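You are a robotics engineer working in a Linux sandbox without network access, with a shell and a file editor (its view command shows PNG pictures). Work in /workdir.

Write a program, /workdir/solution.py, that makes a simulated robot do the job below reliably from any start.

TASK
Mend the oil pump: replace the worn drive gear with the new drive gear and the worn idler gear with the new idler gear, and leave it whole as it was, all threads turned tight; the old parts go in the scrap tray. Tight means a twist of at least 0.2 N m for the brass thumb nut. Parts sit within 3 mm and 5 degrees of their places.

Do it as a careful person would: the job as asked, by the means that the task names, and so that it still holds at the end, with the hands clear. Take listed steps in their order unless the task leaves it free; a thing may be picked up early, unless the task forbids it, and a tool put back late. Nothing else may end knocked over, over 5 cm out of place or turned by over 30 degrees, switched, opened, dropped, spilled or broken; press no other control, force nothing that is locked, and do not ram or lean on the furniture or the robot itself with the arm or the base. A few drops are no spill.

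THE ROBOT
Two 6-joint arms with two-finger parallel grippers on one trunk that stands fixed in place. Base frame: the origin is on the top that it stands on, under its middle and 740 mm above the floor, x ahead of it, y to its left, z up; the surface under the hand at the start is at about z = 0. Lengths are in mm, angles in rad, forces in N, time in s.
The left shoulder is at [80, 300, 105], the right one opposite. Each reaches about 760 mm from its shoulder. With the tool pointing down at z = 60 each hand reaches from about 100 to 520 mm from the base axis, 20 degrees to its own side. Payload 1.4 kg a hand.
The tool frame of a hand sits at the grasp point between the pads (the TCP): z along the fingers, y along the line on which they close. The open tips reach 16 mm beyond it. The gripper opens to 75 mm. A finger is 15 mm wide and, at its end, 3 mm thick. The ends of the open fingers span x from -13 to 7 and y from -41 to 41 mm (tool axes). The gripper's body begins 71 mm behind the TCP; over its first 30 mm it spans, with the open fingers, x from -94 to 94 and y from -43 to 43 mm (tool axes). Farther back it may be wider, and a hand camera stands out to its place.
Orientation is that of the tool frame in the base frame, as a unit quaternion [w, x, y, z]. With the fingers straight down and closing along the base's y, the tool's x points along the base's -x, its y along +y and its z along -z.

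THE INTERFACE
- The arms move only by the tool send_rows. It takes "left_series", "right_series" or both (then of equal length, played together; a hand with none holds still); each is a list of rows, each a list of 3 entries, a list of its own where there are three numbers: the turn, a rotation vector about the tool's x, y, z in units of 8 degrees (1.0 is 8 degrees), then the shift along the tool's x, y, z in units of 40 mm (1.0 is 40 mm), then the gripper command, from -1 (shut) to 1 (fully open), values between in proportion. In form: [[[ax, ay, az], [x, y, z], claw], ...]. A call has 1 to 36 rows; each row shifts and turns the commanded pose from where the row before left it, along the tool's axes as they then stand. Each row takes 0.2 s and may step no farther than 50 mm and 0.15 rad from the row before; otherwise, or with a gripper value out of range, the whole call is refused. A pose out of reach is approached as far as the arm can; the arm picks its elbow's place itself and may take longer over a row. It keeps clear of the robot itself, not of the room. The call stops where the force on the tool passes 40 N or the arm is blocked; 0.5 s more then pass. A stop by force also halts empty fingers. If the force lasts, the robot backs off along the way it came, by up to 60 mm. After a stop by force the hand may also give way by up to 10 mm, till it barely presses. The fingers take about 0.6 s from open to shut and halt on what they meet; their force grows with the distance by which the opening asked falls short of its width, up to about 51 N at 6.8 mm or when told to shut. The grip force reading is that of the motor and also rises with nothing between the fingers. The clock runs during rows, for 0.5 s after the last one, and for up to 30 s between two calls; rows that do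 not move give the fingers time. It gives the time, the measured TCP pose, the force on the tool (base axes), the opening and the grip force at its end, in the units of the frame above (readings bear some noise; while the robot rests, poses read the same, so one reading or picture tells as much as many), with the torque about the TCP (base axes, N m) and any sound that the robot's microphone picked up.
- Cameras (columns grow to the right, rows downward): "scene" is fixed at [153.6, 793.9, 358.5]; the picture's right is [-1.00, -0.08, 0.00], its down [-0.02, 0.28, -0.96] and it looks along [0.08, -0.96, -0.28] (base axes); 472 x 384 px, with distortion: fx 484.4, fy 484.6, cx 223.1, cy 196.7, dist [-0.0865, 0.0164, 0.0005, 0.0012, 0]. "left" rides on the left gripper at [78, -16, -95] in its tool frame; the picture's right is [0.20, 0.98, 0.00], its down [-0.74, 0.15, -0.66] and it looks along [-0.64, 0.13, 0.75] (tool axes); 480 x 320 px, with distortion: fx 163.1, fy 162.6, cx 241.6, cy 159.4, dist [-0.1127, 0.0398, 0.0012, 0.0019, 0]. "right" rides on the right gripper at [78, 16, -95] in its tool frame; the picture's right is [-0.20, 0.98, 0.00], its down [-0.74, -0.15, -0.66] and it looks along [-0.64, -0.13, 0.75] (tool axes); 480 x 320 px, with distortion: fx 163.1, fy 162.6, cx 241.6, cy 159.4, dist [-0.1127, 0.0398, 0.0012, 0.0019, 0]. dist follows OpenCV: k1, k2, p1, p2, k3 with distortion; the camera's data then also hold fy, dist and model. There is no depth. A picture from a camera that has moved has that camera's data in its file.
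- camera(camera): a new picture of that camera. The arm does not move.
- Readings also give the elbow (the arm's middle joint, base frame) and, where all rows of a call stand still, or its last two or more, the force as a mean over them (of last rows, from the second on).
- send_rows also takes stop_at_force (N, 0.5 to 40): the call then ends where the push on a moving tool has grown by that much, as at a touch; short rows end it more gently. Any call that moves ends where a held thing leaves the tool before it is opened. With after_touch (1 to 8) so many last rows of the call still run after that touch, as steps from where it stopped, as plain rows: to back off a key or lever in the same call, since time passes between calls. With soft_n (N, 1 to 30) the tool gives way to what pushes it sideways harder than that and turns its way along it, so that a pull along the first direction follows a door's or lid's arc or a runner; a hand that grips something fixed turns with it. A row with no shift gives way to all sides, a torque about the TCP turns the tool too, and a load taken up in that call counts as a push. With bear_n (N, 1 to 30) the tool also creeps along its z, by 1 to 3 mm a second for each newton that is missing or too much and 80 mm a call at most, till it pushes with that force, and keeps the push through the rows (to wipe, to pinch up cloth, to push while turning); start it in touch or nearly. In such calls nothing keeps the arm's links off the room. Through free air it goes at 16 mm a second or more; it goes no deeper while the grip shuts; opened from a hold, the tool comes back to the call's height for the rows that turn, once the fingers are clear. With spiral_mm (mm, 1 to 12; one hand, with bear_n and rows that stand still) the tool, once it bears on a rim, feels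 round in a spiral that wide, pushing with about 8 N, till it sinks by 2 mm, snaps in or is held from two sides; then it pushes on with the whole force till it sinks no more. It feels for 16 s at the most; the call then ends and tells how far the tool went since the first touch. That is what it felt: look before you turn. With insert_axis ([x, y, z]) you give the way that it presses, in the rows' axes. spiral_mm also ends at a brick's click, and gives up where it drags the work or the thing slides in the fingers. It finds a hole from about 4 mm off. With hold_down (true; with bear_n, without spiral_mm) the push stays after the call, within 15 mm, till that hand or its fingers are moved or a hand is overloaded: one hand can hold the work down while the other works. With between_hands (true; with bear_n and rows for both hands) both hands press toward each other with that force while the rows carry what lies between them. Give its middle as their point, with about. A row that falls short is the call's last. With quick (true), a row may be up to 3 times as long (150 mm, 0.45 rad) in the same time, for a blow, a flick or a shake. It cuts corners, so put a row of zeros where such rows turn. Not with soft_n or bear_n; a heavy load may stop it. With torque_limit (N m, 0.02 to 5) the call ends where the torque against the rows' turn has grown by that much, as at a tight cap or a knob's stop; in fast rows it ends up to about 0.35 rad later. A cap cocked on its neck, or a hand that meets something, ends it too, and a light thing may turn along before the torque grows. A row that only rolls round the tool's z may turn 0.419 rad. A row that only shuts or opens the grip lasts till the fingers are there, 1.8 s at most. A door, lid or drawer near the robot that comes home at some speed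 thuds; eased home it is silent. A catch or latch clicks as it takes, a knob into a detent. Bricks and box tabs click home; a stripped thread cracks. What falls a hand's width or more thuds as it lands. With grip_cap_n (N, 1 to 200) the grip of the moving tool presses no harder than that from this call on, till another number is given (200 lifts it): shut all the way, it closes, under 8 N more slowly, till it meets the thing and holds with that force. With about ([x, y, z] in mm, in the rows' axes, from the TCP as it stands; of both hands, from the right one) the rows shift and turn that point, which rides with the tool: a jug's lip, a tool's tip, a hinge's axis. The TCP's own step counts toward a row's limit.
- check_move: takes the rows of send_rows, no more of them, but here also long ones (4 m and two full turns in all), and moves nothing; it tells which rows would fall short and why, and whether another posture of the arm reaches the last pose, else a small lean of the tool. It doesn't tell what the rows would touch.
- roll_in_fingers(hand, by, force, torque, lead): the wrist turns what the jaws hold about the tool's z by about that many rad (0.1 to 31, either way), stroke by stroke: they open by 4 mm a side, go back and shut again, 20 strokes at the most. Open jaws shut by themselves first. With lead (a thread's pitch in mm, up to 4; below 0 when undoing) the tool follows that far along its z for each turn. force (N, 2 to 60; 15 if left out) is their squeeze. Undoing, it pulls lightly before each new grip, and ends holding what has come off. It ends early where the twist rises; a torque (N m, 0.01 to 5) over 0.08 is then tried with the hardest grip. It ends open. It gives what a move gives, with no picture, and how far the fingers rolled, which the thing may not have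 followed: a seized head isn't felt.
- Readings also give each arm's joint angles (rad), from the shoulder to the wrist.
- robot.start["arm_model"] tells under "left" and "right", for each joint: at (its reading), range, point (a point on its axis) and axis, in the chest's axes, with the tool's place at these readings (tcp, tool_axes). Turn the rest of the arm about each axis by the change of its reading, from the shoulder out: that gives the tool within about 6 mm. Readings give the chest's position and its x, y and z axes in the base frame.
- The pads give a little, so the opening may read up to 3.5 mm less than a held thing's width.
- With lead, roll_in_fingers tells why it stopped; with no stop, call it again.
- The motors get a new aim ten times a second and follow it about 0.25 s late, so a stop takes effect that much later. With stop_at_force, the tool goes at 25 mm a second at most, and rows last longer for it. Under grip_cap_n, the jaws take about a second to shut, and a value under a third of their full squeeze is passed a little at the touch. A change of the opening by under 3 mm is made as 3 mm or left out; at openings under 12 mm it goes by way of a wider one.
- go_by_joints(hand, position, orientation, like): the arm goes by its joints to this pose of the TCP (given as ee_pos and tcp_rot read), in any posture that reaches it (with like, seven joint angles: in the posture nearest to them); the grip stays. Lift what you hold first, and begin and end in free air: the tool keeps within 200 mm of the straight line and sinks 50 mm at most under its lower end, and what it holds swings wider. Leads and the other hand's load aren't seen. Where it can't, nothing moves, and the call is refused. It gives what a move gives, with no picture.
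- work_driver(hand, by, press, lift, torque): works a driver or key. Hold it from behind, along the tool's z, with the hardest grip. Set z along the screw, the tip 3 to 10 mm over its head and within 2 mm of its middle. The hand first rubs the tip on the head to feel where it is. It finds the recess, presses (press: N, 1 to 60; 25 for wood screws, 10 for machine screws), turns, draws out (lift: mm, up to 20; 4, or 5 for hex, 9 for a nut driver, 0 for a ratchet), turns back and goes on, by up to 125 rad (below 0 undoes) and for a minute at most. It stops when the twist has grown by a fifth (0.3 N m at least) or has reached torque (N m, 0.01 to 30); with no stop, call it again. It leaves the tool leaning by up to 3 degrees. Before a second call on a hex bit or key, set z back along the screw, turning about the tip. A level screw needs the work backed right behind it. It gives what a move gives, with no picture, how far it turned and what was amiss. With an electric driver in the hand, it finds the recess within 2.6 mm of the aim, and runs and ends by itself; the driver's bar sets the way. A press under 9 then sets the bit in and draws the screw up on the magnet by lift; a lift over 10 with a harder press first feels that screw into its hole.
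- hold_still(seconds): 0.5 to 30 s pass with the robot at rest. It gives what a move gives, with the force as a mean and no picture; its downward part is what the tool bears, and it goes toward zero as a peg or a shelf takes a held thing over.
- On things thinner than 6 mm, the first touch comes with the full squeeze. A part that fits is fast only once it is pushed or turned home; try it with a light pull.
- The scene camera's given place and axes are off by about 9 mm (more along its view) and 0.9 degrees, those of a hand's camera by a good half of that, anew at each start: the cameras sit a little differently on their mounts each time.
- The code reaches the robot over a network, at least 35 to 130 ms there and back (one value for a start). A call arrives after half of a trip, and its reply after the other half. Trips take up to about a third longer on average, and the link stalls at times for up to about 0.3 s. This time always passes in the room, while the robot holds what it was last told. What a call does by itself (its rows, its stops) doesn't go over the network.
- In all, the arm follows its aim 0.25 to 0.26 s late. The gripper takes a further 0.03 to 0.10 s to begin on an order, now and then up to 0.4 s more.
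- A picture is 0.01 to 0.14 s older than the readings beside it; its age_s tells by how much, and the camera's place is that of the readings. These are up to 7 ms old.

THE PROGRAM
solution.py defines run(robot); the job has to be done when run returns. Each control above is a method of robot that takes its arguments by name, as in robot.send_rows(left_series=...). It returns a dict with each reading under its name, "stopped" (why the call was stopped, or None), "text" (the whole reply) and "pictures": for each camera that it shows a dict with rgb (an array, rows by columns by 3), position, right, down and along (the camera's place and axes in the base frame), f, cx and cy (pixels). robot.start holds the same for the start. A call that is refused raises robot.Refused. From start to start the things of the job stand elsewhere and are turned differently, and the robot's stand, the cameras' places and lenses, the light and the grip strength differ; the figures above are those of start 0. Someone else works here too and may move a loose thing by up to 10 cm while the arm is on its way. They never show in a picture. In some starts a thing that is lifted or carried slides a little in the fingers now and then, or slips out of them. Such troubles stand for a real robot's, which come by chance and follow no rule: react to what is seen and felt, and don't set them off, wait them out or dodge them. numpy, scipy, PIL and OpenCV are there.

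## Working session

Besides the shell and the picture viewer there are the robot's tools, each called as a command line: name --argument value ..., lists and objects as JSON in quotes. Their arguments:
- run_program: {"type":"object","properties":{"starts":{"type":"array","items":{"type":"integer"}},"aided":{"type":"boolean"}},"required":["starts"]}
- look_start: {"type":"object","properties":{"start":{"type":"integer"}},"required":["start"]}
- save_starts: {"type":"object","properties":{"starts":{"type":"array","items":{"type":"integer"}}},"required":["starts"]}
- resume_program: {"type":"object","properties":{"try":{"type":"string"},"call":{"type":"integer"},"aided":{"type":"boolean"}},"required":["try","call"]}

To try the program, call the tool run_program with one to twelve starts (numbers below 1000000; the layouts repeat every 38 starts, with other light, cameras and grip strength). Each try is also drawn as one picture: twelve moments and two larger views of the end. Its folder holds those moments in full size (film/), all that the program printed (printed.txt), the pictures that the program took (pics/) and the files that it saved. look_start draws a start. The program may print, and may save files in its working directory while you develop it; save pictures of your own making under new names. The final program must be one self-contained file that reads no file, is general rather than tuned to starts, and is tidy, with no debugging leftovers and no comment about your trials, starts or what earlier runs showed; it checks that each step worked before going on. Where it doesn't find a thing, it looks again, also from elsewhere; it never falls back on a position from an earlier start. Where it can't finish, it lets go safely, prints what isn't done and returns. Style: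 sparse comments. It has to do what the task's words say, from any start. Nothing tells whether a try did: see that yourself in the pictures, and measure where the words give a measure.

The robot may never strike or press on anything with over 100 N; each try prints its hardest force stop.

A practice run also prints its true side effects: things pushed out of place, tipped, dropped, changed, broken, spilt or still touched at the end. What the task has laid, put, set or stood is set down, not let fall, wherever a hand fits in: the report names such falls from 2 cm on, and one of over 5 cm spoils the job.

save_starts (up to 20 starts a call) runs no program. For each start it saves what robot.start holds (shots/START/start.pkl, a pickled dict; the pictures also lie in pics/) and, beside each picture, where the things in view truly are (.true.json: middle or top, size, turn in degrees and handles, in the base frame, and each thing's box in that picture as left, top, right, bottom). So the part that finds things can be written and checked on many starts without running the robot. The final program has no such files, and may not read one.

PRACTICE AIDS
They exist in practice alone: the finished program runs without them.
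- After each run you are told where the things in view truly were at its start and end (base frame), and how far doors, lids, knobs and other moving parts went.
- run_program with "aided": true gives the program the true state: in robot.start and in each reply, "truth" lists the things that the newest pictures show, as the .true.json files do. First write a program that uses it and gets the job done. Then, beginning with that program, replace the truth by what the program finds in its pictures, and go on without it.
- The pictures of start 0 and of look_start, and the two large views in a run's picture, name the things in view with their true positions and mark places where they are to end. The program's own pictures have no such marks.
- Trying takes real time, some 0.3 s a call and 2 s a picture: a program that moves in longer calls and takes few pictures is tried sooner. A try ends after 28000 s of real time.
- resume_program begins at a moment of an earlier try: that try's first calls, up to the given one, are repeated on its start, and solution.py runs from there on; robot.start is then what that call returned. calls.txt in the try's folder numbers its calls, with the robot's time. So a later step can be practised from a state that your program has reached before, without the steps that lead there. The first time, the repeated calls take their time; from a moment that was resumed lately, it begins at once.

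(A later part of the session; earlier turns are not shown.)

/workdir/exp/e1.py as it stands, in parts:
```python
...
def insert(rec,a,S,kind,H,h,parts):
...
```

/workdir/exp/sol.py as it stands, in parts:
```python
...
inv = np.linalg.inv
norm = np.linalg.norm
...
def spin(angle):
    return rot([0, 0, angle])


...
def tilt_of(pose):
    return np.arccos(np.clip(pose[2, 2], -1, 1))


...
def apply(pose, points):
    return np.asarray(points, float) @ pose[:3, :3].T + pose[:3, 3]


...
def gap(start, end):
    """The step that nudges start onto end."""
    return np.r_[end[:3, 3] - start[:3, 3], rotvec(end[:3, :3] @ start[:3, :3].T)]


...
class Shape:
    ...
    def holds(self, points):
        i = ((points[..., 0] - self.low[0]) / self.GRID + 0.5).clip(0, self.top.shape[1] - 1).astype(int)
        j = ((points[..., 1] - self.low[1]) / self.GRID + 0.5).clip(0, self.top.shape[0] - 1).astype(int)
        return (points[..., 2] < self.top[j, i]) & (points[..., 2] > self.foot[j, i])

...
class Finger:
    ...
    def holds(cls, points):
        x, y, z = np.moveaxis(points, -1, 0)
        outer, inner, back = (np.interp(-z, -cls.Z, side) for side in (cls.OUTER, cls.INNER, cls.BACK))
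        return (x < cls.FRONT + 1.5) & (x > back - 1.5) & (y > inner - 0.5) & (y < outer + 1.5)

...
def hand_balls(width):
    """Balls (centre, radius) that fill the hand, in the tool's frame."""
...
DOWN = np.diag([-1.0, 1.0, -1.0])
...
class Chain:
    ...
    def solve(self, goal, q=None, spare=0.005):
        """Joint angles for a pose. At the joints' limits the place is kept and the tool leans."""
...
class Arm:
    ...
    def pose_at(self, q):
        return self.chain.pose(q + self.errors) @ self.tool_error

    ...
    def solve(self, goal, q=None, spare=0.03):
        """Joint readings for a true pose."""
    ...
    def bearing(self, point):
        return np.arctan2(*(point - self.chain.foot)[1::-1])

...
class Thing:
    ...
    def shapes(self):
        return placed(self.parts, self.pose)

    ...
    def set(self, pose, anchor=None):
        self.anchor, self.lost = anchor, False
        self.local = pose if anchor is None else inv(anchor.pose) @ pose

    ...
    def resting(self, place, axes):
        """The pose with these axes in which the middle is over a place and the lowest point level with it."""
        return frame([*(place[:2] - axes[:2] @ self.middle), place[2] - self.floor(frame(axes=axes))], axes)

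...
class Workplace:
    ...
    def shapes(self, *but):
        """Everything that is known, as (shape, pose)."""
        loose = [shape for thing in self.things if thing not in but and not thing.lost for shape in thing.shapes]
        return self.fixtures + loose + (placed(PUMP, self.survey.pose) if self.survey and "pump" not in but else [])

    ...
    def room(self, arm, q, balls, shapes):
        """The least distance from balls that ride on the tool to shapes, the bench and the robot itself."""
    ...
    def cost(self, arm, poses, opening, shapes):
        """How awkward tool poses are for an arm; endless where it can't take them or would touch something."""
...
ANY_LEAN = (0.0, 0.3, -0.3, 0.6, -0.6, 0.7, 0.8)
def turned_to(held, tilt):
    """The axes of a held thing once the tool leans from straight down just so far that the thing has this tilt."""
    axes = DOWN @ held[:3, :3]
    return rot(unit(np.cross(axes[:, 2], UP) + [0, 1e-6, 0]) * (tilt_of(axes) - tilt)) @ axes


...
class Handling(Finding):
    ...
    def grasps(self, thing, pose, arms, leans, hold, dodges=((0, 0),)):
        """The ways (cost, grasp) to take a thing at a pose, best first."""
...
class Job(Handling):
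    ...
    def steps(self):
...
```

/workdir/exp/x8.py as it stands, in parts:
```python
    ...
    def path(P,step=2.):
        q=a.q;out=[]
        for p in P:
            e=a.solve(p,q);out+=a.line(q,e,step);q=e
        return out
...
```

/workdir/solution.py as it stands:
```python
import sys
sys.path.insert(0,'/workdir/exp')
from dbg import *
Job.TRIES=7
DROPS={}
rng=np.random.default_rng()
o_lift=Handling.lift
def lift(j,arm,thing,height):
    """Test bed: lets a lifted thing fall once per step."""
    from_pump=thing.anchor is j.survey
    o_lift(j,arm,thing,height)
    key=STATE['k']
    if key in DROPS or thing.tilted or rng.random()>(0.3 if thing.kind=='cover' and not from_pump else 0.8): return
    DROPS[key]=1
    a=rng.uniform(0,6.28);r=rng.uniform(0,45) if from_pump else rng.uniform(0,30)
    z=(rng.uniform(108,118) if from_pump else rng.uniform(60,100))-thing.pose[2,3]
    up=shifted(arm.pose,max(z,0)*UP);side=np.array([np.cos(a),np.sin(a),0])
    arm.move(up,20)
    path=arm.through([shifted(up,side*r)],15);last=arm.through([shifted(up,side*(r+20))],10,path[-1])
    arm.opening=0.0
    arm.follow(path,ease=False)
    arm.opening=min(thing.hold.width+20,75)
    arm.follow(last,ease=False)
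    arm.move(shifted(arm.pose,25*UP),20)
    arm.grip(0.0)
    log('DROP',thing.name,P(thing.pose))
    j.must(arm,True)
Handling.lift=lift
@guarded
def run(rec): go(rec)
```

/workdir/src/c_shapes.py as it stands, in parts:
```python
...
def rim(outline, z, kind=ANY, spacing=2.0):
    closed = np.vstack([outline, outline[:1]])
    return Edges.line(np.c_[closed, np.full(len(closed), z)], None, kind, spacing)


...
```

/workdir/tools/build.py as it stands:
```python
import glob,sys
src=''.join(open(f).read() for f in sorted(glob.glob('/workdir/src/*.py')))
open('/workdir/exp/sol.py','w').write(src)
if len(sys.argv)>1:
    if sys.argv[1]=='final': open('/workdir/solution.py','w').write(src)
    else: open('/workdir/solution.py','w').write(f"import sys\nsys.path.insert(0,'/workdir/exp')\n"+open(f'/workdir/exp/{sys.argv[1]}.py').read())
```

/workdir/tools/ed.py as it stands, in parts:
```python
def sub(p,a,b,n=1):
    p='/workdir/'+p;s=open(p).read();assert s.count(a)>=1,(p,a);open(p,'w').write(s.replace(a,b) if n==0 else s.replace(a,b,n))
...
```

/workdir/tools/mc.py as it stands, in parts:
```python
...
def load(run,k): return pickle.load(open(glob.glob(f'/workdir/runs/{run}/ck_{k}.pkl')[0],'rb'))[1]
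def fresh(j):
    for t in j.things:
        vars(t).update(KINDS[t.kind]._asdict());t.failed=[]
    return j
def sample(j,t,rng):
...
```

```bash
cd /workdir && cat src/d_arm.py src/e_parts.py
```

```text
# ---------------------------------------------------------------- arms

SIDES = ("left", "right")
JOINTS = [0, 1, 3, 4, 5, 6]
DOWN = np.diag([-1.0, 1.0, -1.0])
OPEN = 75.0


def pointing(place, heading, lean=0.0):
    """A tool pose with the fingers down, the camera looking toward heading, the fingers leaning that way."""
    return frame(place, spin(heading) @ rot([0, -lean, 0]) @ DOWN)


class Chain:
    """An arm's joints."""

    def __init__(self, model, chest):
        self.rest, self.limits = np.array(model["at"])[JOINTS], np.array(model["range"])[JOINTS].T
        self.points, self.axes = np.array(model["point"])[JOINTS] + chest, unit(np.array(model["axis"])[JOINTS])
        u, _, v = np.linalg.svd(np.array(model["tool_axes"]).T)
        self.tool = frame(np.add(model["tcp"], chest), u @ v)
        self.foot = self.points[0] * [1, 1, 0]

    def links(self, q):
        """The tool's pose, and a point on and the direction of each joint's axis."""
        turned, moved, points, axes = np.eye(3), np.zeros(3), np.empty((6, 3)), np.empty((6, 3))
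        for i, angle in enumerate(q - self.rest):
            points[i], axes[i] = turned @ self.points[i] + moved, turned @ self.axes[i]
            turned = turned @ rot(self.axes[i] * angle)
            moved = points[i] - turned @ self.points[i]
        return frame(moved, turned) @ self.tool, points, axes

    def pose(self, q):
        return self.links(q)[0]

    def jacobian(self, q):
        pose, points, axes = self.links(q)
        return pose, np.vstack([np.cross(axes, pose[:3, 3] - points).T, axes.T])

    def seed(self, goal):
        wrist = apply(goal, apply(inv(self.tool), self.points[5])) - self.foot
        tool = self.points[5] - self.foot
        q = np.array([self.rest[0], 0.3, 1.4, 1.3, np.pi / 2, 0.0])
        q[0] += self.axes[0, 2] * wrap(np.arctan2(wrist[1], wrist[0]) - np.arctan2(tool[1], tool[0]))
        pose, _, axes = self.links(q)
        q[5] = axes[5, 2] * wrap(np.arctan2(*goal[1::-1, 1]) - np.arctan2(*pose[1::-1, 1]))
        return q

    def solve(self, goal, q=None, spare=0.005):
        """Joint angles for a pose. At the joints' limits the place is kept and the tool leans."""
        low, high = self.limits[0] + spare, self.limits[1] - spare
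        q = (self.seed(goal) if q is None else q).clip(low, high)
        weights = np.array([1, 1, 1, 20, 20, 20.0])
        for _ in range(40):
            pose, jacobian = self.jacobian(q)
            error, jacobian, free = gap(pose, goal) * weights, jacobian * weights[:, None], np.ones(6, bool)
            for _ in range(3):
                part = jacobian * free
                step = np.linalg.solve(part.T @ part + 0.5 * np.eye(6), part.T @ error)
                stuck = ((q <= low) & (step < 0)) | ((q >= high) & (step > 0))
                if not stuck.any():
                    break
                free &= ~stuck
            size = np.abs(step).max()
            q = (q + step * min(1, 0.3 / max(size, 1e-9))).clip(low, high)
            if size < 1e-4:
                break
        return q


class Shot(Picture):
    """A hand camera's picture. Its pose follows what is known of the arm."""

    def taken(self, arm):
        self.arm, self.q, self.width = arm, arm.q, arm.width
        return self.refresh()

    def refresh(self):
        self.tool = self.arm.pose_at(self.q)
        self.pose = self.tool @ self.arm.mount
        self.hand = [(Finger, self.tool @ at) for at in Finger.poses(self.width)]
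        return self


class Arm:
    """Moves one arm by true poses: it allows for the readings' errors and leads the joints over their friction."""

    DRAG = np.array([9, 4, 19, 27, 23, 21]) * 1e-3
    DRAG_BY_REACH = np.array([0, 7e-5, 0, 0, 0, 0])
    STIFFNESS = 85e3

    def __init__(self, robot, side):
        self.robot, self.side = robot, side
        self.chain = Chain(robot.start["arm_model"][side], np.array(robot.start["chest position"]))
        self.errors = np.zeros(6)
        self.tool_error = np.eye(4)
        self.trim, self.load = np.zeros((2, 6)), 0.0
        self.opening = OPEN
        self.q = self.chain.rest
        self.note(robot.start)
        self.aim, self.goal = self.chain.pose(self.q), self.q
        self.given_mount = inv(self.aim) @ Picture(robot.start["pictures"][side]).pose
        self.mount = self.given_mount

    def note(self, reply):
        self.reply = reply
        w, x, y, z = reply[self.side + "_tcp_rot"]
        read = frame(reply[self.side + "_ee_pos"], Rotation.from_quat([x, y, z, w]).as_matrix())
        angles = np.array(reply[self.side + "_joint angles"])[JOINTS]
        self.q = (self.chain.solve(read, angles, -0.1) + angles) / 2
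        self.width, self.force = reply[self.side + "_width"], np.array(reply[self.side + "_force"])
        self.twist = reply[self.side + "_torque"][2]
        return reply

    def pose_at(self, q):
        return self.chain.pose(q + self.errors) @ self.tool_error

    @property
    def pose(self):
        return self.pose_at(self.q)

    def solve(self, goal, q=None, spare=0.03):
        """Joint readings for a true pose."""
        q = self.chain.solve(goal @ inv(self.tool_error), None if q is None else q + self.errors, -0.1)
        for _ in range(2):
            read = self.chain.pose(q - self.errors)
            read[:3, 3] += goal[:3, 3] - self.pose_at(q - self.errors)[:3, 3]
            q = self.chain.solve(read, q - self.errors, spare) + self.errors
        return q - self.errors

    def reach(self, points):
        return norm((points - self.chain.foot)[..., :2], axis=-1)

    def bearing(self, point):
        return np.arctan2(*(point - self.chain.foot)[1::-1])

    def sweep(self, start, end, step):
        """Joint readings along a straight line of the joints."""
        distance = norm(gap(self.chain.pose(start), self.chain.pose(end))[:3])
        count = int(max(1.1 * distance / step, np.abs(end - start).max() / min(0.13, step / 120))) + 1
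        return list(np.linspace(start, end, count + 1)[1:])

    def line(self, start, end, step):
        """Joint readings along a straight line of the tool."""
        a, b = self.chain.pose(start)[:3, 3], self.chain.pose(end)[:3, 3]
        count = max(1, int(np.ceil(max(norm(b - a) / step, np.abs(end - start).max() / min(0.13, step / 80)))))
        path = []
        for share in np.arange(1, count) / count:
            q = start + share * (end - start)
            path.append(self.chain.solve(frame(a + share * (b - a), self.chain.pose(q)[:3, :3]), q, 0.02))
        return path + [end]

    def send(self, steps, **options):
        """Plays aims (poses) and openings (numbers). False if the robot stopped the call."""
        rows, longest = [], 3 if options.get("quick") else 1
        for aim in steps:
            if np.isscalar(aim):
                self.opening, aim = aim, self.aim
            step = gap(self.aim, aim)
            count = int(max(norm(step[:3]) / 49, norm(step[3:]) / 0.147) / longest) + 1
            for _ in range(count):
                shift, turn = step.reshape(2, 3) @ self.aim[:3, :3] / count
                rows.append([(turn / rad(8)).round(6).tolist(), (shift / 40).round(6).tolist(),
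                             2 * self.opening / OPEN - 1])
                self.aim = nudged(self.aim, step / count)
        for first in range(0, len(rows), 36):
            self.note(self.robot.send_rows(**{self.side + "_series": rows[first:first + 36]}, **options))
            if self.reply["stopped"] or "out of reach" in self.reply["text"]:
                reply, self.aim = self.reply, self.chain.pose(self.q)
                self.relax()
                self.reply = reply
                return False
        return True

    def aim_for(self, q, way=np.zeros(6)):
        """The aim that brings joints moving that way to rest at q."""
        lever = self.chain.jacobian(q)[1][2]
        lead = way * (self.DRAG + self.DRAG_BY_REACH * np.abs(lever)) + lever * self.load / self.STIFFNESS
        lead += np.select([way < 0, way > 0], self.trim, self.trim.mean(0))
        return self.chain.pose((q + lead).clip(self.chain.limits[0] + 0.004, self.chain.limits[1] - 0.004))

    def follow(self, path, learn=False, ease=True, **options):
        """Plays joint readings and openings, then eases the aim to where no joint creeps."""
        begin, at, way, steps = self.q, self.q, np.zeros(6), []
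        for q in path:
            if np.isscalar(q):
                steps.append(q)
                continue
            moving = np.abs(q - at) > 0.0012
            way, at, self.goal = np.where(moving, np.sign(q - at), way), np.where(moving, q, at), q
            steps.append(self.aim_for(at, way))
        if ease:
            steps += [steps[-1], self.aim_for(self.goal)]
        done = self.send(steps, **options)
        if done and learn:
            far = np.abs(self.q - begin) > 0.02
            self.trim += 0.15 * (self.goal - self.q).clip(-0.006, 0.006) * np.array([way < 0, way > 0]) * far
        return done

    def through(self, poses, step, start=None):
        """Joint readings along straight lines through true poses."""
        path = [self.q if start is None else start]
        for pose in poses:
            near = norm(gap(self.pose_at(path[-1]), pose)[3:]) < 0.8
            path += self.line(path[-1], self.solve(pose, path[-1] if near else None), step)
        return path[1:]

    def move(self, goal, step=40.0, **options):
        return self.follow(self.through([goal], step), learn=True, **options)

    def press(self, poses, step=2.0, **options):
        """Moves through poses that may lie beyond what the tool touches."""
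        return self.follow(self.through(poses, step), ease=False, **options)

    def settle(self, goal, within, point=(0, 0, 0), rise=6.0):
        """Comes down to a pose until a point of the tool is close. Returns the shift that the goal needed."""
        shift = np.zeros(3)
        for attempt in range(5):
            if attempt:
                shift -= 0.7 * miss.clip(-4, 4)
                self.move(shifted(goal, shift + rise * UP), 8)
            self.move(shifted(goal, shift), 5)
            miss = apply(self.pose, point) - apply(goal, point)
            if norm(miss * [1, 1, 0.5]) < within:
                break
        return shift

    def relax(self):
        """Sets the aim anew to where the arm is."""
        for aim in (self.aim_for(self.q), self.chain.pose(self.q)):
            x, y, z, w = Rotation.from_matrix(aim[:3, :3]).as_quat()
            try:
                self.note(self.robot.go_by_joints(hand=self.side, position=aim[:3, 3].tolist(), orientation=[w, x, y, z],
                                                  like=list(self.reply[self.side + "_joint angles"])))
            except self.robot.Refused:
                continue
            self.aim = aim
            return

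    def grip(self, opening, **options):
        return self.send([opening], **options)

    def look(self):
        shot = Shot(self.robot.camera(camera=self.side)["pictures"][self.side])
        self.q = self.chain.solve(shot.pose @ inv(self.given_mount), self.q, -0.1)
        return shot.taken(self)

    def links(self, q, count=6):
        """Balls (centre, radius) round the arm from its foot up to a joint."""
        joints = self.chain.links(q + self.errors)[1][:count]
        return np.vstack([beads(a, b, 45, 45) for a, b in zip([self.chain.foot, *joints], joints)])

    def find_mount(self, openings=(OPEN, 45.0, 20.0)):
        """Finds where the camera truly sits from the fingers in its picture."""
        pictures = []
        for opening in openings:
            self.grip(opening)
            pictures.append((self.look(), self.width))
            pictures[-1][0].pose = self.given_mount
        steps = np.arange(-18, 18.1, 1.5)
        shifts, score = np.array(list(itertools.product(steps, repeat=3))), 0
        for picture, width in pictures:
            edges = Finger.outline(width, picture.eye)[::4]
            normals, pixels = edges.in_picture(picture)[1], picture.project(edges.points + shifts[:, None])
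            light = np.ascontiguousarray(picture.maps[..., 0])
            rise = picture.read(pixels + 2 * normals, light) - picture.read(pixels - 2 * normals, light)
            score += rise.clip(-0.2, 0.4).mean(1)
        views = [(p, lambda pose, p=p, w=w: Finger.outline(w, apply(inv(pose), p.eye))) for p, w in pictures]
        fit = fit_edges(frame(shifts[score.argmax()]), views, spread_of(6, 0.5))
        self.mount = inv(fit.pose) @ self.given_mount
        return fit.support


class Survey:
    """A Kalman filter for the pump's place and both arms' reading errors, fed by fits of the pump.

    Each arm has lasting joint errors, a tool error, and joint errors that hold only near one posture.
    """

    LOCAL = np.array([2.5, 2, 2, 2.5, 2.5, 2.5]) * 1e-3

    def __init__(self, arms, pump, doubt=25.0):
        self.arms = arms
        self.first = {arm: 3 + 18 * i for i, arm in enumerate(arms)}
        self.postures = {arm: arm.q for arm in arms}
        self.state = np.r_[pump[:2, 3], yaw_of(pump), np.zeros(36)]
        one = np.r_[np.full(6, 0.025), 1.0, 1.0, 1.5, 0.005, 0.01, 0.005, self.LOCAL]
        self.spread = np.diag(np.r_[doubt, doubt, doubt / 200, one, one] ** 2)

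    @property
    def pose(self):
        return upright([*self.state[:2], 0], self.state[2])

    def publish(self):
        for arm, i in self.first.items():
            arm.errors = self.state[i:i + 6] + self.state[i + 12:i + 18]
            arm.tool_error = nudged(np.eye(4), self.state[i + 6:i + 12])

    def age(self, arm, q):
        keep = np.exp(-0.02 - norm(q - self.postures[arm]) / 0.7)
        self.postures[arm] = q
        local = np.arange(12, 18) + self.first[arm]
        self.state[local] *= keep
        self.spread[local] *= keep
        self.spread[:, local] *= keep
        self.spread[local, local] += (1 - keep ** 2) * self.LOCAL ** 2
        self.publish()

    def slopes(self, shot):
        """How the pump's apparent pose changes with the state."""
        pose, jacobian = shot.arm.chain.jacobian(shot.q + shot.arm.errors)
        carry = -np.eye(6)
        carry[:3, 3:] = cross_matrix(self.pose[:3, 3] - pose[:3, 3])
        slopes, i = np.zeros((6, len(self.state))), self.first[shot.arm]
        slopes[:, i:i + 18] = carry @ np.c_[jacobian, np.kron(np.eye(2), pose[:3, :3]), jacobian]
        slopes[[0, 1, 5], [0, 1, 2]] = 1
        return slopes

    def sight(self, shot, parts, others=(), least=0.5):
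        """Fits the pump in a shot and learns from it. Returns the share of its edges that were found."""
        self.age(shot.arm, shot.q)
        slopes = self.slopes(shot.refresh())
        expected = slopes @ self.spread @ slopes.T
        doubt, view = np.sqrt(expected.diagonal()[:3].max()), view_of(shot, parts, others)
        guess, reaches = self.pose, (5, 4, 3, 2, 1.5, 1.5)
        if doubt > 2.5:
            guess, reaches = slide(guess, view, min(3 * doubt, 45)), (8, 7, 6) + reaches
        fit = fit_edges(guess, [view], 4 * expected + spread_of(2, 0.5), reaches)
        if fit.count < 80:
            return 0.0
        if fit.support > least:
            gain = self.spread @ slopes.T @ inv(expected + inv(fit.information + inv(spread_of(50, 20))))
            self.state += gain @ gap(self.pose, fit.pose)
            self.spread -= gain @ slopes @ self.spread
            self.spread = (self.spread + self.spread.T) / 2
            self.publish()
            shot.refresh()
        return fit.support


# ---------------------------------------------------------------- the pump's parts

STUDS = (62.0, -62.0)
BORES = {"drive": 16.0, "idler": -16.0}
LENGTHS = {"drive": 68.0, "idler": 49.0}
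GEAR_SEAT, DECK, NUT_SEAT, STUD_TOP = 35.0, 69.0, 87.2, 97.0
STUB, GEAR_FACE, TOOTH, PITCH = 10.0, 33.7, np.pi / 5, 1.25
BODY = hull(*(disc(27, 0, y) for y in BORES.values()), *(disc(12, 0, y) for y in STUDS))
BOLTS = [(x, y) for x in (-38.55, 38.55) for y in (-83.35, 83.35)]


def pocket_rim(y):
    edges = rim(disc(19.15, 0, y), DECK, DARK_IN, 1.5)
    return edges[edges.points[:, 1] / y > 0.03]


def teeth():
    flank = np.array([[12.05, 2.5], [15.5, 2.0], [18.8, 0.75]])
    tooth = np.vstack([flank * [1, -1], flank[::-1]])
    return Shape([(np.vstack([tooth @ spin(k * TOOTH)[:2, :2].T for k in range(10)]), STUB, GEAR_FACE, ANY)], spacing=1.2)


def shaft(length):
    return Shape([(disc(5.5), 0, STUB, ANY), (disc(5.5), GEAR_FACE, length - 0.7, ANY)], spacing=1.2)


PLATE = Shape([(box(-49.5, 49.5, -94.05, 94.05), 1.3, 7.9, YELLOW_IN)] + [(disc(5.5, *at), 8, 13, None) for at in BOLTS],
              [rim(box(-47.6, -37.05, -35.3, 35.3), 8.1, YELLOW_OUT)]
              + [rim(disc(7.47, *at), 9.15, YELLOW_OUT, 1.5) for at in BOLTS], spacing=2.5)
HOUSING = Shape([(BODY, 8, DECK, None), (box(-50, 0, -10, 10), 20, 44, None), (box(0, 80, -6, 6), 15, 44, None),
                 (disc(24, 75), 10, 16, None)] + [(disc(4, 0, y), DECK, STUD_TOP, None) for y in STUDS],
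                [rim(BODY, DECK)] + [pocket_rim(y) for y in BORES.values()],
                [(disc(19.2, 0, y), GEAR_SEAT + STUB) for y in BORES.values()])
PUMP = [(PLATE, np.eye(4)), (HOUSING, np.eye(4))]
COVER = [(Shape([(BODY, 0, 10.2, ANY)] + [(disc(12.4, 0, y), 10.2, 18.2, ANY) for y in BORES.values()]
                + [(disc(10.5, 0, y), 10.2, 18.2, ANY) for y in STUDS],
                [rim(disc(7.1, 0, BORES["idler"]), 18.5, YELLOW_IN, 1), rim(disc(6.1, 0, BORES["drive"]), 18.2, ANY, 1)]
                + [rim(disc(4.45, 0, y), 18.2, ANY, 1) for y in STUDS], spacing=2.0), np.eye(4))]
NUT = [(Shape([(disc(13.55), 6.45, 16, BRASS)], [rim(disc(4), z, DARK_IN, 1) for z in (-0.1, 16)], spacing=1.2),
        np.eye(4)), (Shape([(disc(8), 0, 6.45, ANY)], spacing=1.2), np.eye(4))]
GEARS = {kind: [(teeth(), np.eye(4)), (shaft(length), np.eye(4))] for kind, length in LENGTHS.items()}


def placed(parts, pose):
    return [(shape, pose @ inner) for shape, inner in parts]


CLOSED = PUMP + placed(COVER, frame([0, 0, DECK]))
CLOSED += [part for y in STUDS for part in placed(NUT, frame([0, y, NUT_SEAT]))]
TRAY = [(Shape([(box(-75, 75, -65, 65), 0, 30, RED_IN)], holes=[(box(-70, 70, -60, 60), 4)], spacing=3.0), np.eye(4))]
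LEAFLET = [(Shape([(np.array([[22, 0], [205, 0], [150, 270], [137, 270], [22, 43.0]]), -220, 220, None)]),
            frame(axes=rot([np.pi / 2, 0, 0])))]
POLE = [(Shape([(disc(54, -2), 0, 45, None), (disc(42, -2), 45, 80, None), (disc(30, -15), 80, 130, None),
                (disc(25, -40), 130, 250, None)]), np.eye(4))]
MAST = beads([-20, 0, 100], [-150, 0, 520], 42, 42)
PINCH = np.array([-1.0, 0.0, 7.0])

# height: over the foot, where the pads' point PINCH is put
Hold = namedtuple("Hold", "height width opening")
BY_RIM, BY_SIDES = Hold(12.5, 27.0, 43.0), Hold(11.5, 54.0, OPEN)
BY_SHAFT, BY_TEETH = Hold(45.7, 11.0, 27.0), Hold(22.0, 37.0, 53.0)

# roll: about the axis of a thing that lies on its side; rise: by so much the grip is shallower
Grasp = namedtuple("Grasp", "arm turn lean hold roll rise", defaults=(0.0, 0.0))

# like: the least likeness at which it counts as seen; tilts: those at which it is looked for, first and then;
# stages: tilts at which it is set down on its way to upright; perches: where it can stand in the pump (y, z)
Kind = namedtuple("Kind", "parts holds weight like tilts stages perches")
ANY_TILT = range(15, 166, 15)
IN_POCKETS = list(itertools.product(BORES.values(), (GEAR_SEAT, DECK - STUB)))
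ON_STUD = list(itertools.product(STUDS, (NUT_SEAT, 92, STUD_TOP)))
ON_STUDS = [(0, z) for z in (DECK, 78, 88, STUD_TOP)]
KINDS = {"nut": Kind(NUT, [BY_RIM], 0.6, 0.48, ((0, 180), ANY_TILT), (0, 22, 95, 105, 180), ON_STUD),
         "cover": Kind(COVER, [BY_SIDES], 2.0, 0.3, ((0,), (20, 40, 180)), (0,), ON_STUDS),
         "drive": Kind(GEARS["drive"], [BY_SHAFT, BY_TEETH], 1.7, 0.19, ((0,), (*ANY_TILT, 180)), (0, 88, 120), IN_POCKETS),
         "idler": Kind(GEARS["idler"], [BY_SHAFT, BY_TEETH], 1.6, 0.19, ((0,), (*ANY_TILT, 180)), (0, 88, 120), IN_POCKETS),
         "tray": Kind(TRAY, [], 0.0, 0.45, (), (), [])}


class Thing:
    """A loose thing. Its pose is that of its foot and rides on an anchor (pump, tray or arm), if it has one."""

    def __init__(self, name, kind, hue, seat=None):
        self.name, self.kind, self.hue, self.seat = name, kind, hue, seat
        vars(self).update(KINDS[kind]._asdict())
        self.cloud = np.vstack([shape.cloud for shape, _ in self.parts])
        self.middle = np.array([0, 0, 22.0 if kind in GEARS else 10.0])
        self.anchor, self.local, self.lost = None, np.eye(4), True
        self.hold = self.origin = None
        self.misses, self.failed, self.signs = [], [], np.zeros((2, 2))

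    @property
    def pose(self):
        return self.local if self.anchor is None else self.anchor.pose @ self.local

    @property
    def place(self):
        return apply(self.pose, self.middle)

    @property
    def shapes(self):
        return placed(self.parts, self.pose)

    @property
    def tilted(self):
        return self.pose[2, 2] < 0.95

    def set(self, pose, anchor=None):
        self.anchor, self.lost = anchor, False
        self.local = pose if anchor is None else inv(anchor.pose) @ pose

    def lose(self):
        self.set(self.pose)
        self.lost = True

    def overturned(self, pose):
        """The pose with the first part (teeth or rim) in the same place and the shaft the other way round."""
        body = self.parts[0][0]
        return pose @ frame((body.low[2] + body.high[2]) * UP, rot([np.pi, 0, 0]))

    def floor(self, pose):
        return apply(pose, self.cloud)[:, 2].min()

    def resting(self, place, axes):
        """The pose with these axes in which the middle is over a place and the lowest point level with it."""
        return frame([*(place[:2] - axes[:2] @ self.middle), place[2] - self.floor(frame(axes=axes))], axes)

    def lies(self, pose):
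        return abs(pose[2, 2]) < 0.95 and self.kind != "cover"

    def turns(self, pose):
        return (0.0, np.pi) if self.lies(pose) or self.kind == "cover" else np.arange(16) * np.pi / 8

    def tool(self, grasp, pose=None, back=0.0):
        """The tool's pose for a grasp, or drawn back from it. For a lying thing, turn and lean count toward its foot."""
        pose, (_, turn, lean, hold, roll, rise) = self.pose if pose is None else pose, grasp
        if self.kind == "cover":
            tool = pose @ pointing(hold.height * UP, turn + np.pi / 2, lean)
        elif self.lies(pose):
            tool = pointing(apply(pose, hold.height * UP), turn + np.arctan2(*-pose[1::-1, 2]), lean * np.cos(turn))
        else:
            tool = pointing(apply(pose, hold.height * UP), turn, lean)
        tool = nudged(tool, np.r_[0, 0, 0, roll * pose[:3, 2]]) @ frame(-PINCH)
        rise += max(self.floor(pose) + 2.5 - apply(tool, Finger.TIP)[:, 2].min(), 0)
        return shifted(tool, (rise + back) * unit(UP - tool[2, 1] * tool[:3, 1]))
```

```bash
cd /workdir && cat src/a_geometry.py src/c_shapes.py; cat tools/mc.py; cat exp/y_drop.py
```

```text
"""Mends the oil pump: nuts and cover off, worn gears to the scrap tray, new gears in, cover and nuts on.

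The arms are soft and their readings coarse, so every precise step is steered by fitting the edges
of the parts' shapes to the hand cameras' pictures. Lengths are in mm, angles in rad.
"""
import itertools
from collections import namedtuple
from contextlib import suppress
from functools import cached_property, lru_cache
from operator import itemgetter

import cv2
import numpy as np
from scipy.spatial.distance import cdist
from scipy.spatial.transform import Rotation

inv = np.linalg.inv
norm = np.linalg.norm
rad = np.radians
by_score = itemgetter(0)
UP = np.array([0.0, 0.0, 1.0])


class Trouble(Exception):
    """A step could not be done."""


class Missing(Trouble):
    """A thing is nowhere to be seen."""


# ---------------------------------------------------------------- poses

def rot(vector):
    return cv2.Rodrigues(np.asarray(vector, float))[0]


def rotvec(m):
    axis = np.array([m[2, 1] - m[1, 2], m[0, 2] - m[2, 0], m[1, 0] - m[0, 1]])
    size, cosine = norm(axis), m[0, 0] + m[1, 1] + m[2, 2] - 1
    if cosine < -1.9:
        return Rotation.from_matrix(m).as_rotvec()
    return axis * np.arctan2(size, cosine) / max(size, 1e-12)


def frame(place=(0, 0, 0), axes=None):
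    pose = np.eye(4)
    pose[:3, 3] = place
    if axes is not None:
        pose[:3, :3] = axes
    return pose


def spin(angle):
    return rot([0, 0, angle])


def upright(place, yaw=0.0):
    return frame(place, spin(yaw))


def yaw_of(pose):
    return np.arctan2(pose[1, 0] - pose[0, 1], pose[0, 0] + pose[1, 1])


def tilt_of(pose):
    return np.arccos(np.clip(pose[2, 2], -1, 1))


def wrap(angle, period=2 * np.pi):
    return (angle + period / 2) % period - period / 2


def apply(pose, points):
    return np.asarray(points, float) @ pose[:3, :3].T + pose[:3, 3]


def shifted(pose, by):
    return frame(by) @ pose


def nudged(pose, step):
    """The pose shifted by step[:3] and turned about its own origin by step[3:], both in outer axes."""
    return frame(pose[:3, 3] + step[:3], rot(step[3:]) @ pose[:3, :3])


def gap(start, end):
    """The step that nudges start onto end."""
    return np.r_[end[:3, 3] - start[:3, 3], rotvec(end[:3, :3] @ start[:3, :3].T)]


def unit(vectors):
    return vectors / np.maximum(norm(vectors, axis=-1, keepdims=True), 1e-9)


def cross_matrix(v):
    return np.array([[0, -v[2], v[1]], [v[2], 0, -v[0]], [-v[1], v[0], 0]])


def beads(start, end, first, last):
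    """Balls (centre, radius) along a line, their radius going from first to last."""
    count = int(norm(np.subtract(end, start)) / (0.35 * (first + last))) + 2
    return np.linspace([*start, first], [*end, last], count)


def carried(pose, balls):
    return np.c_[apply(pose, balls[:, :3]), balls[:, 3]]


def grid(*axes):
    return np.stack(np.meshgrid(*axes, indexing="ij"), -1).astype(float)

# ---------------------------------------------------------------- shapes

def disc(radius, x=0.0, y=0.0):
    a = np.linspace(0, 2 * np.pi, 48, endpoint=False)
    return np.c_[x + radius * np.cos(a), y + radius * np.sin(a)]


def box(x0, x1, y0, y1):
    return np.array([[x0, y0], [x1, y0], [x1, y1], [x0, y1]], float)


def hull(*outlines):
    return cv2.convexHull(np.vstack(outlines).astype(np.float32))[:, 0].astype(float)


def rim(outline, z, kind=ANY, spacing=2.0):
    closed = np.vstack([outline, outline[:1]])
    return Edges.line(np.c_[closed, np.full(len(closed), z)], None, kind, spacing)


class Shape:
    """Upright prisms (outline, foot, top, kind of its outline or None), further rims, and holes (outline, floor)."""

    GRID = 0.25

    def __init__(self, prisms, rims=(), holes=(), spacing=1.5):
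        self.prisms, self.rims = prisms, list(rims)
        self.ends = [(rim(outline, z, kind, spacing), outward) for outline, foot, top, kind in prisms
                     if kind is not None for z, outward in ((top, 1), (foot, -1))]
        self.solids = [(rim(hull(outline), 0, spacing=6), foot, top) for outline, foot, top, _ in prisms]
        self.cloud = np.vstack([side.points + z * UP for side, *ends in self.solids for z in ends])
        corners = np.vstack([p[0] for p in prisms])
        self.low = np.r_[corners.min(0) - 2, min(p[1] for p in prisms)]
        self.high = np.r_[corners.max(0) + 2, max(p[2] for p in prisms)]
        cells = tuple(np.ceil((self.high - self.low)[1::-1] / self.GRID).astype(int) + 1)
        self.foot, self.top = np.full(cells, 1e3, np.float32), np.full(cells, -1e3, np.float32)
        for outline, foot, top, _ in prisms:
            inside = self.raster(outline)
            self.foot[inside] = np.minimum(self.foot[inside], foot)
            self.top[inside] = np.maximum(self.top[inside], top)
        for outline, floor in holes:
            inside = self.raster(outline)
            self.top[inside] = np.minimum(self.top[inside], floor)
        kernel = cv2.getStructuringElement(cv2.MORPH_ELLIPSE, (5, 5))
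        self.top, self.foot = cv2.erode(self.top, kernel) - 0.3, cv2.dilate(self.foot, kernel) - 0.01

    def raster(self, outline):
        mask = np.zeros(self.top.shape, np.uint8)
        cv2.fillPoly(mask, [np.round((outline - self.low[:2]) / self.GRID * 16).astype(np.int32)], 1, shift=4)
        return mask > 0

    def holds(self, points):
        i = ((points[..., 0] - self.low[0]) / self.GRID + 0.5).clip(0, self.top.shape[1] - 1).astype(int)
        j = ((points[..., 1] - self.low[1]) / self.GRID + 0.5).clip(0, self.top.shape[0] - 1).astype(int)
        return (points[..., 2] < self.top[j, i]) & (points[..., 2] > self.foot[j, i])

    def distance(self, points):
        """About how far points are from the shape, below 0 inside it."""
        least = np.inf
        for side, foot, top in self.solids:
            across = (points @ side.outward.T - (side.points * side.outward).sum(1)).max(1)
            above = np.maximum(foot - points[:, 2], points[:, 2] - top)
            least = np.minimum(least, np.hypot(across.clip(0), above.clip(0)) + np.maximum(across, above).clip(None, 0))
        return least

    def edges(self, eye):
        """Rims, and the upright lines where flanks turn away from the eye."""
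        parts = list(self.rims)
        for edges, outward in self.ends:
            flank = ((eye - edges.points) * edges.outward).sum(1) > 0
            face = (eye[2] - edges.points[0, 2]) * outward > 0
            parts.append(edges[flank | face if edges.kind[0] == ANY else flank ^ face])
        for outline, foot, top, kind in self.prisms:
            if kind is None:
                continue
            sides = np.roll(outline, -1, 0) - outline
            normals = unit(sides[:, ::-1] * [1, -1])
            facing = ((eye[:2] - outline) * normals).sum(1) > 0
            convex = (np.roll(normals, 1, 0) * sides).sum(1) < 0
            for i in np.flatnonzero((facing != np.roll(facing, 1)) & convex):
                ends = [[*outline[i], foot + 0.7], [*outline[i], top - 0.7]]
                parts.append(Edges.line(ends, [*(normals[i] + normals[i - 1]), 0], kind, 1.5))
        return Edges.join(parts)


def clearance(balls, shapes):
    """The least distance from balls (centre, radius) to shapes (shape, pose), up to 40."""
    least = 40.0
    for shape, pose in shapes:
        local = apply(inv(pose), balls[:, :3])
        near = norm(np.maximum(shape.low - local, local - shape.high).clip(0), axis=1) - balls[:, 3] < least
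        if near.any():
            least = min(least, (shape.distance(local[near]) - balls[near, 3]).min())
    return least


def hidden(points, eye, shape, pose):
    """Which points a shape at that pose hides from the eye."""
    back = inv(pose)
    points, eye = apply(back, points), apply(back, eye)
    ray = eye - points
    ray[np.abs(ray) < 1e-6] = 1e-6
    a, b = (shape.low - points) / ray, (shape.high - points) / ray
    enter, leave = np.minimum(a, b).max(1).clip(0), np.maximum(a, b).min(1).clip(None, 1)
    result = np.zeros(len(points), bool)
    through = np.flatnonzero(leave > enter)
    if len(through):
        at = enter[through, None] + (leave - enter)[through, None] * np.linspace(0, 1, 70) ** 1.5
        result[through] = shape.holds(points[through, None] + at[..., None] * ray[through, None]).any(1)
    return result


class Finger:
    """The finger on the +y side of the tool, its pad at y = 0."""

    Z = np.array([14.7, 6.7, -1.3, -7.3, -16.3, -31.3, -43.3, -62.0, -75.0])
    OUTER = np.array([2.68, 4.18, 5.64, 6.48, 9.12, 15.54, 20.5, 27.0, 27.0])
    INNER = np.array([0.0, 0.17, 0.26, 0.69, 1.27, 2.21, 3.07, 4.0, 4.0])
    BACK = np.array([-4.0, -12.3, -19.3, -24.8, -33.2, -46.9, -58.5, -100.0, -100.0])
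    FRONT = 6.2
    TIP = np.r_[np.c_[BACK, 0 * Z, Z][:4], [[FRONT, 0, Z[0]]]]
    low, high = np.array([-100.0, -0.5, -75.0]), np.array([8.0, 29.0, 16.0])

    @classmethod
    def holds(cls, points):
        x, y, z = np.moveaxis(points, -1, 0)
        outer, inner, back = (np.interp(-z, -cls.Z, side) for side in (cls.OUTER, cls.INNER, cls.BACK))
        return (x < cls.FRONT + 1.5) & (x > back - 1.5) & (y > inner - 0.5) & (y < outer + 1.5)

    @classmethod
    def poses(cls, width):
        return [frame([0, side * width / 2, 0], np.diag([1.0, side, 1.0])) for side in (1, -1)]

    @classmethod
    def outline(cls, width, eye):
        """The edges of both fingers against the bench, in the tool's frame."""
        z, parts = cls.Z[:7], []
        for side, pose in zip((1, -1), cls.poses(width)):
            lines = [Edges.line(np.c_[cls.FRONT + 0 * z, cls.OUTER[:7], z], [0, 1, 0], DARK_IN, 1.5),
                     Edges.line([[cls.FRONT, 0.5, z[0]], [cls.FRONT, 2.2, z[0]]], UP, DARK_IN, 0.8)]
            if width / 2 - side * eye[1] > 12:
                lines.append(Edges.line(np.c_[cls.BACK[:7], cls.INNER[:7], z], [0, -1, 0], DARK_IN, 1.5))
            parts.append(Edges.join(lines).moved(pose))
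        return Edges.join(parts)


@lru_cache
def hand_balls(width):
    """Balls (centre, radius) that fill the hand, in the tool's frame."""
    parts = [beads([x, -24, -91], [x, 24, -91], 22, 22) for x in (-75, -55, -35, -15)]
    parts += [beads([-44, 0, -110], [-44, 0, -170], 35, 35), beads([-84, 0, -166], [-44, 0, -240], 45, 45),
              beads([0, 0, -140], [60, 0, -135], 14, 14), beads([90, -22, -110], [90, 22, -110], 20, 20)]
    for z in (14, 11, 8, 4.5, 1, -3, -7, -12, -18, -25, -33, -43, -55, -66):
        outer, inner, back = (np.interp(-z, -Finger.Z, side) for side in (Finger.OUTER, Finger.INNER, Finger.BACK))
        r = (outer - inner) / 2
        row = beads([Finger.FRONT - r, inner + r, z], [max(back, -94) + r, inner + r, z], 1.5 * r, 1.5 * r)
        parts += [carried(at, np.c_[row[:, :3], np.full(len(row), r)]) for at in Finger.poses(width)]
    return np.vstack(parts)


def visible(picture, edges, others):
    """Which of these edges show, with others (shape, pose) and the picture's own hand about."""
    shown = picture.shows(picture.project(edges.points))
    for shape, pose in list(others) + picture.hand:
        index = np.flatnonzero(shown)
        shown[index] = ~hidden(edges.points[index], picture.eye, shape, pose)
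    return shown


def view_of(picture, parts, others=()):
    """A view for fit_edges of parts (shape, pose in the fitted frame) among others (shape, pose)."""

    def edges(pose):
        placed = [(shape, pose @ inner) for shape, inner in parts]
        local = Edges.join([shape.edges(apply(inv(at), picture.eye)).moved(inner)
                            for (shape, at), (_, inner) in zip(placed, parts)])
        local = local[visible(picture, local.moved(pose), placed + list(others))]
        pixels = picture.project(apply(pose, local.points)).round() @ [1, 1000]
        return local[np.sort(np.unique(pixels, return_index=True)[1])]

    return picture, edges

"""mc.py RUN step kind n seed: how often the planner finds a first move for a randomly dropped thing."""
import sys;sys.path.insert(0,'/workdir/exp')
import sol,harness,pickle,glob,time
from sol import *
np.set_printoptions(precision=1,suppress=True,linewidth=190)
class Stop(Exception): pass
def load(run,k): return pickle.load(open(glob.glob(f'/workdir/runs/{run}/ck_{k}.pkl')[0],'rb'))[1]
def fresh(j):
    for t in j.things:
        vars(t).update(KINDS[t.kind]._asdict());t.failed=[]
    return j
def sample(j,t,rng):
    lev=j.levels()
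    while True:
        p=j.survey.pose[:3,3]+np.r_[rng.normal(0,110,2),0];cell=tuple(((p-BENCH[0,0])[:2]/CELL).round().astype(int))
        if p[0]<30 or norm(p[:2]-j.survey.pose[:2,3])>260: continue
        tilt=rng.choice({'nut':[0,90,180],'drive':[90,90,120],'idler':[90,90,38],'cover':[0]}[t.kind])
        pose=t.resting(np.r_[p[:2],lev[cell]],spin(rng.uniform(0,6.28))@rot([0,rad(tilt),0]))
        pts=np.c_[apply(pose,t.cloud),np.zeros(len(t.cloud))]
        if lev[cell]<20 and clearance(pts,j.shapes(t))>-.5 and min(a.reach(p) for a in j.arms)>90 and clearance(pts,[(s,at@frame(-20*np.array([1,0,0]))) for s,at in j.fixtures[1:]])>0: return pose,tilt
def plan(j,t,step):
    "Plays the planning with perfect moves; returns the moves."
    moves=[]
    def take(s,thing,g):
        moves.append(f'{g.arm.side[0]}{g.hold.width:.0f}/{g.lean}/{g.roll}/{g.rise}');thing.origin=thing.pose;thing.hold=g.hold
        thing.anchor,thing.local=g.arm,inv(thing.tool(g))@thing.pose
        if sys._getframe(1).f_code.co_name=='fetch': raise Stop
        return g.arm
    def put(s,arm,pose,anchor=None):
        thing=s.held_by(arm)
        if pose is None: raise Trouble('no place')
        tilt=np.degrees(tilt_of(pose));moves.append(f'->{tilt:.0f}')
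        if tilt<30: pose=upright(pose[:3,3]*[1,1,0],yaw_of(pose))
        thing.set(pose)
    Handling.take,Handling.put=take,put
    try: step(t)
    except Stop: return True,moves
    except Trouble as e: return False,moves+[str(e)]
if __name__=='__main__':
    run,k,n=sys.argv[1],int(sys.argv[2]),int(sys.argv[3]);rng=np.random.default_rng(int(sys.argv[4]) if len(sys.argv)>4 else 0)
    ok=0;t0=time.time()
    for i in range(n):
        j=fresh(load(run,k));_,step,t=j.steps()[k]
        pose,tilt=sample(j,t,rng);t.set(pose);p=t.place
        r,moves=plan(j,t,step);ok+=r
        if not r or '-v' in sys.argv: print(run[9:],t.name,p,tilt,round(np.degrees(np.arctan2(*pose[1::-1,2]))),r,*moves)
    print(run,t.name,ok,'of',n,f'{(time.time()-t0)/n:.0f}s each')
from dbg import *
Job.TRIES=6
DROPS={}
rng=np.random.default_rng()
o_lift=Handling.lift
def lift(j,arm,thing,height):
    """Test bed: lets a lifted thing fall once per step."""
    from_pump=thing.anchor is j.survey
    o_lift(j,arm,thing,height)
    key=STATE['k']
    if key in DROPS or thing.tilted or rng.random()>(0.3 if thing.kind=='cover' and not from_pump else 0.8): return
    DROPS[key]=1
    a=rng.uniform(0,6.28);r=rng.uniform(0,45) if from_pump else rng.uniform(0,30)
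    z=(rng.uniform(108,118) if from_pump else rng.uniform(60,100))-thing.pose[2,3]
    up=shifted(arm.pose,max(z,0)*UP);side=np.array([np.cos(a),np.sin(a),0])
    arm.move(up,20)
    path=arm.through([shifted(up,side*r)],15);last=arm.through([shifted(up,side*(r+20))],10,path[-1])
    arm.opening=0.0
    arm.follow(path,ease=False)
    arm.opening=min(thing.hold.width+20,75)
    arm.follow(last,ease=False)
    arm.move(shifted(arm.pose,25*UP),20)
    arm.grip(0.0)
    log('DROP',thing.name,P(thing.pose))
    j.must(arm,True)
Handling.lift=lift
@guarded
def run(rec): go(rec)
```

```bash
cd /workdir && python3 tools/build.py y && cat > /tmp/t1.py <<'EOF'
import sys;sys.path.insert(0,'/workdir/tools')
from mc import *
j=fresh(load('038_start6',4));_,step,t=j.steps()[4]
rng=np.random.default_rng(1)
print('tray',j.tray.pose[:3,3], j.tray.lost)
for i in range(3):
    pose,tilt=sample(j,t,rng);t.set(pose)
    print(t.place,tilt)
    gs=j.grasps(t,t.pose,j.arms,ANY_LEAN[:5],t.holds[-1],[(0,0),(0.35,0),(-0.35,0)])
    for c,g in gs[:3]:
        held=inv(t.tool(g))@t.pose
        print(round(c,1),g.arm.side,g[1:])
        axes = turned_to(held, 0.0 if tilt_of(DOWN @ held[:3, :3]) < 0.5 else np.pi / 2)
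        heading = np.arctan2(*(axes @ held[:3, :3].T)[1::-1, 1]) - np.pi / 2
        out=[]
        for x, y, turn in itertools.product((-30, 30), (-18, 18), (-0.8, 0, 0.8)):
            place = apply(j.tray.pose, [x, y, 4])
            pose = t.resting(place, spin(g.arm.bearing(place) + turn - heading) @ axes)
            tool=pose@inv(held)
            q=g.arm.solve(tool)
            out.append((j.cost(g.arm,[tool],54,j.shapes(t)),j.room(g.arm,q,hand_balls(54),j.shapes(t)),norm(gap(g.arm.pose_at(q),tool)[:3])))
        print(np.array(out).T)
EOF
python3 /tmp/t1.py
```

```text
tray [ 277.6 -472.4   -4.8] False
[350.5 -61.8  26.3] 90
2.6 right (3.141592653589793, 0.0, Hold(height=22.0, width=37.0, opening=53.0), 0, 0)
[[  inf   inf   inf   inf   inf   inf   inf   inf   inf   inf   inf   inf]
 [-16.2 -16.2 -16.1 -16.2 -16.2 -16.1 -16.2 -16.2 -16.1 -16.2 -16.2 -16.1]
 [  0.    0.    0.    0.    0.    0.    0.    0.    0.    0.    0.    0. ]]
2.6 right (3.141592653589793, 0.3, Hold(height=22.0, width=37.0, opening=53.0), 0, 0)
[[  inf   inf   inf   inf   inf   inf   inf   inf   inf   inf   inf   inf]
 [-16.3 -16.4 -16.3 -16.3 -16.4 -16.3 -16.4 -16.4 -14.  -16.4 -16.4 -16.4]
 [  0.    0.    0.    0.    0.    0.    0.    0.    0.    0.    0.    0. ]]
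3.0 left (3.141592653589793, 0.0, Hold(height=22.0, width=37.0, opening=53.0), -0.35, 0)
[[  inf   inf   inf   inf   inf   inf   inf   inf   inf   inf   inf   inf]
 [-30.3 -20.1 -29.8 -34.6 -21.3 -41.3 -32.7 -15.5 -26.8 -25.9 -14.2 -24.9]
 [149.5 155.9 149.4 134.4 140.7 134.3 119.2 125.5 119.1 105.1 111.3 105.1]]
[ 412.  -103.1   18.3] 90
2.2 right (0.0, 0.0, Hold(height=22.0, width=37.0, opening=53.0), 0, 0)
[[  inf   inf   inf   inf   inf   inf   inf   inf   inf   inf   inf   inf]
 [-16.2 -16.2 -16.1 -16.2 -16.2 -16.1 -16.2 -16.2 -16.1 -16.2 -16.2 -16.1]
 [  0.    0.    0.    0.    0.    0.    0.    0.    0.    0.    0.    0. ]]
2.6 right (3.141592653589793, -0.3, Hold(height=22.0, width=37.0, opening=53.0), 0, 0)
[[  inf   inf   inf   inf   inf   inf   inf   inf   inf   inf   inf   inf]
 [-16.4 -16.4 -16.3 -16.4 -16.4 -16.3 -16.4 -16.3 -16.3 -16.4 -16.3 -16.3]
 [  0.    0.    0.    0.    0.    0.    0.    0.    0.    0.    0.    0. ]]
2.6 right (0.0, -0.3, Hold(height=22.0, width=37.0, opening=53.0), 0, 0)
[[  inf   inf   inf   inf   inf   inf   inf   inf   inf   inf   inf   inf]
 [-16.3 -16.4 -16.3 -16.3 -16.4 -16.3 -16.4 -16.4 -14.  -16.4 -16.4 -16.4]
 [  0.    0.    0.    0.    0.    0.    0.    0.    0.    0.    0.    0. ]]
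[ 376.4 -112.1   18.3] 90
4.2 right (3.141592653589793, 0.0, Hold(height=22.0, width=37.0, opening=53.0), -0.35, 0)
[[  inf   inf   inf   inf   inf   inf   inf   inf   inf   inf   inf   inf]
 [-16.3 -16.2 -16.2 -16.3 -16.2 -16.2 -16.3 -16.2 -16.2 -16.3 -16.2 -16.2]
 [  0.    0.    0.    0.    0.    0.    0.    0.    0.    0.    0.    0. ]]
5.3 left (3.141592653589793, -0.6, Hold(height=22.0, width=37.0, opening=53.0), -0.35, 0)
[[  inf   inf   inf   inf   inf   inf   inf   inf   inf   inf   inf   inf]
 [-37.  -40.4 -37.2 -32.5 -36.  -38.5 -27.4 -32.5 -27.5 -22.8 -27.9 -21.5]
 [113.8 105.4 113.7  97.5  86.6  97.5  81.4  64.4  81.4  66.3  43.8  66.8]]
5.8 right (0.0, 0.3, Hold(height=22.0, width=37.0, opening=53.0), -0.35, 0)
[[  inf   inf   inf   inf   inf   inf   inf   inf   inf   inf   inf   inf]
 [-16.3 -16.4 -16.4 -16.3 -16.4 -16.4 -16.3 -16.4 -16.4 -16.3 -16.4 -16.4]
 [  0.    0.    0.    0.    0.    0.    0.    0.    0.    0.    0.    0. ]]
```

```bash
cd /workdir && cat tools/ed.py && python3 - <<'EOF'
import sys;sys.path.insert(0,'tools')
from ed import *
sub('src/c_shapes.py','''        self.cloud = np.vstack([side''','''        self.hollows = [(rim(outline, 0, spacing=6), floor) for outline, floor in holes]
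        self.cloud = np.vstack([side''')
sub('src/c_shapes.py','''        least = np.inf
        for side, foot, top in self.solids:
            across = (points @ side.outward.T - (side.points * side.outward).sum(1)).max(1)
            above = np.maximum(foot - points[:, 2], points[:, 2] - top)
            least = np.minimum(least, np.hypot(across.clip(0), above.clip(0)) + np.maximum(across, above).clip(None, 0))
        return least
''','''        def beyond(side):
            return (points @ side.outward.T - (side.points * side.outward).sum(1)).max(1)

        least = np.inf
        for side, foot, top in self.solids:
            across, above = beyond(side), np.maximum(foot - points[:, 2], points[:, 2] - top)
            least = np.minimum(least, np.hypot(across.clip(0), above.clip(0)) + np.maximum(across, above).clip(None, 0))
        for side, floor in self.hollows:
            least = np.maximum(least, np.minimum(-beyond(side), points[:, 2] - floor))
        return least
''')
EOF
python3 tools/build.py y; grep -n "def rim" -A4 src/c_shapes.py; grep -n "def line" -A16 src/b_vision.py
```

```text
def sub(p,a,b,n=1):
    p='/workdir/'+p;s=open(p).read();assert s.count(a)>=1,(p,a);open(p,'w').write(s.replace(a,b) if n==0 else s.replace(a,b,n))
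def between(p,a,b,new):
    p='/workdir/'+p;s=open(p).read();i=s.index(a);j=s.index(b,i) if b else len(s);open(p,'w').write(s[:i]+new+s[j:])
17:def rim(outline, z, kind=ANY, spacing=2.0):
18-    closed = np.vstack([outline, outline[:1]])
19-    return Edges.line(np.c_[closed, np.full(len(closed), z)], None, kind, spacing)
20-
21-
95:    def line(corners, outward, kind, spacing=2.0):
96-        corners = np.asarray(corners, float)
97-        length = np.r_[0, np.cumsum(norm(np.diff(corners, axis=0), axis=1))]
98-        count = max(1, round(length[-1] / spacing))
99-        at = (np.arange(count) + 0.5) * length[-1] / count
100-
101-        def sample(s):
102-            return np.stack([np.interp(s, length, c) for c in corners.T], -1)
103-
104-        along = unit(sample(at + 0.3) - sample(at - 0.3))
105-        out = np.cross(along, UP) if outward is None else np.broadcast_to(outward, along.shape)
106-        return Edges(sample(at), along, out, kind)
107-
108-    def __len__(self):
109-        return len(self.points)
110-
111-    def __getitem__(self, which):
```

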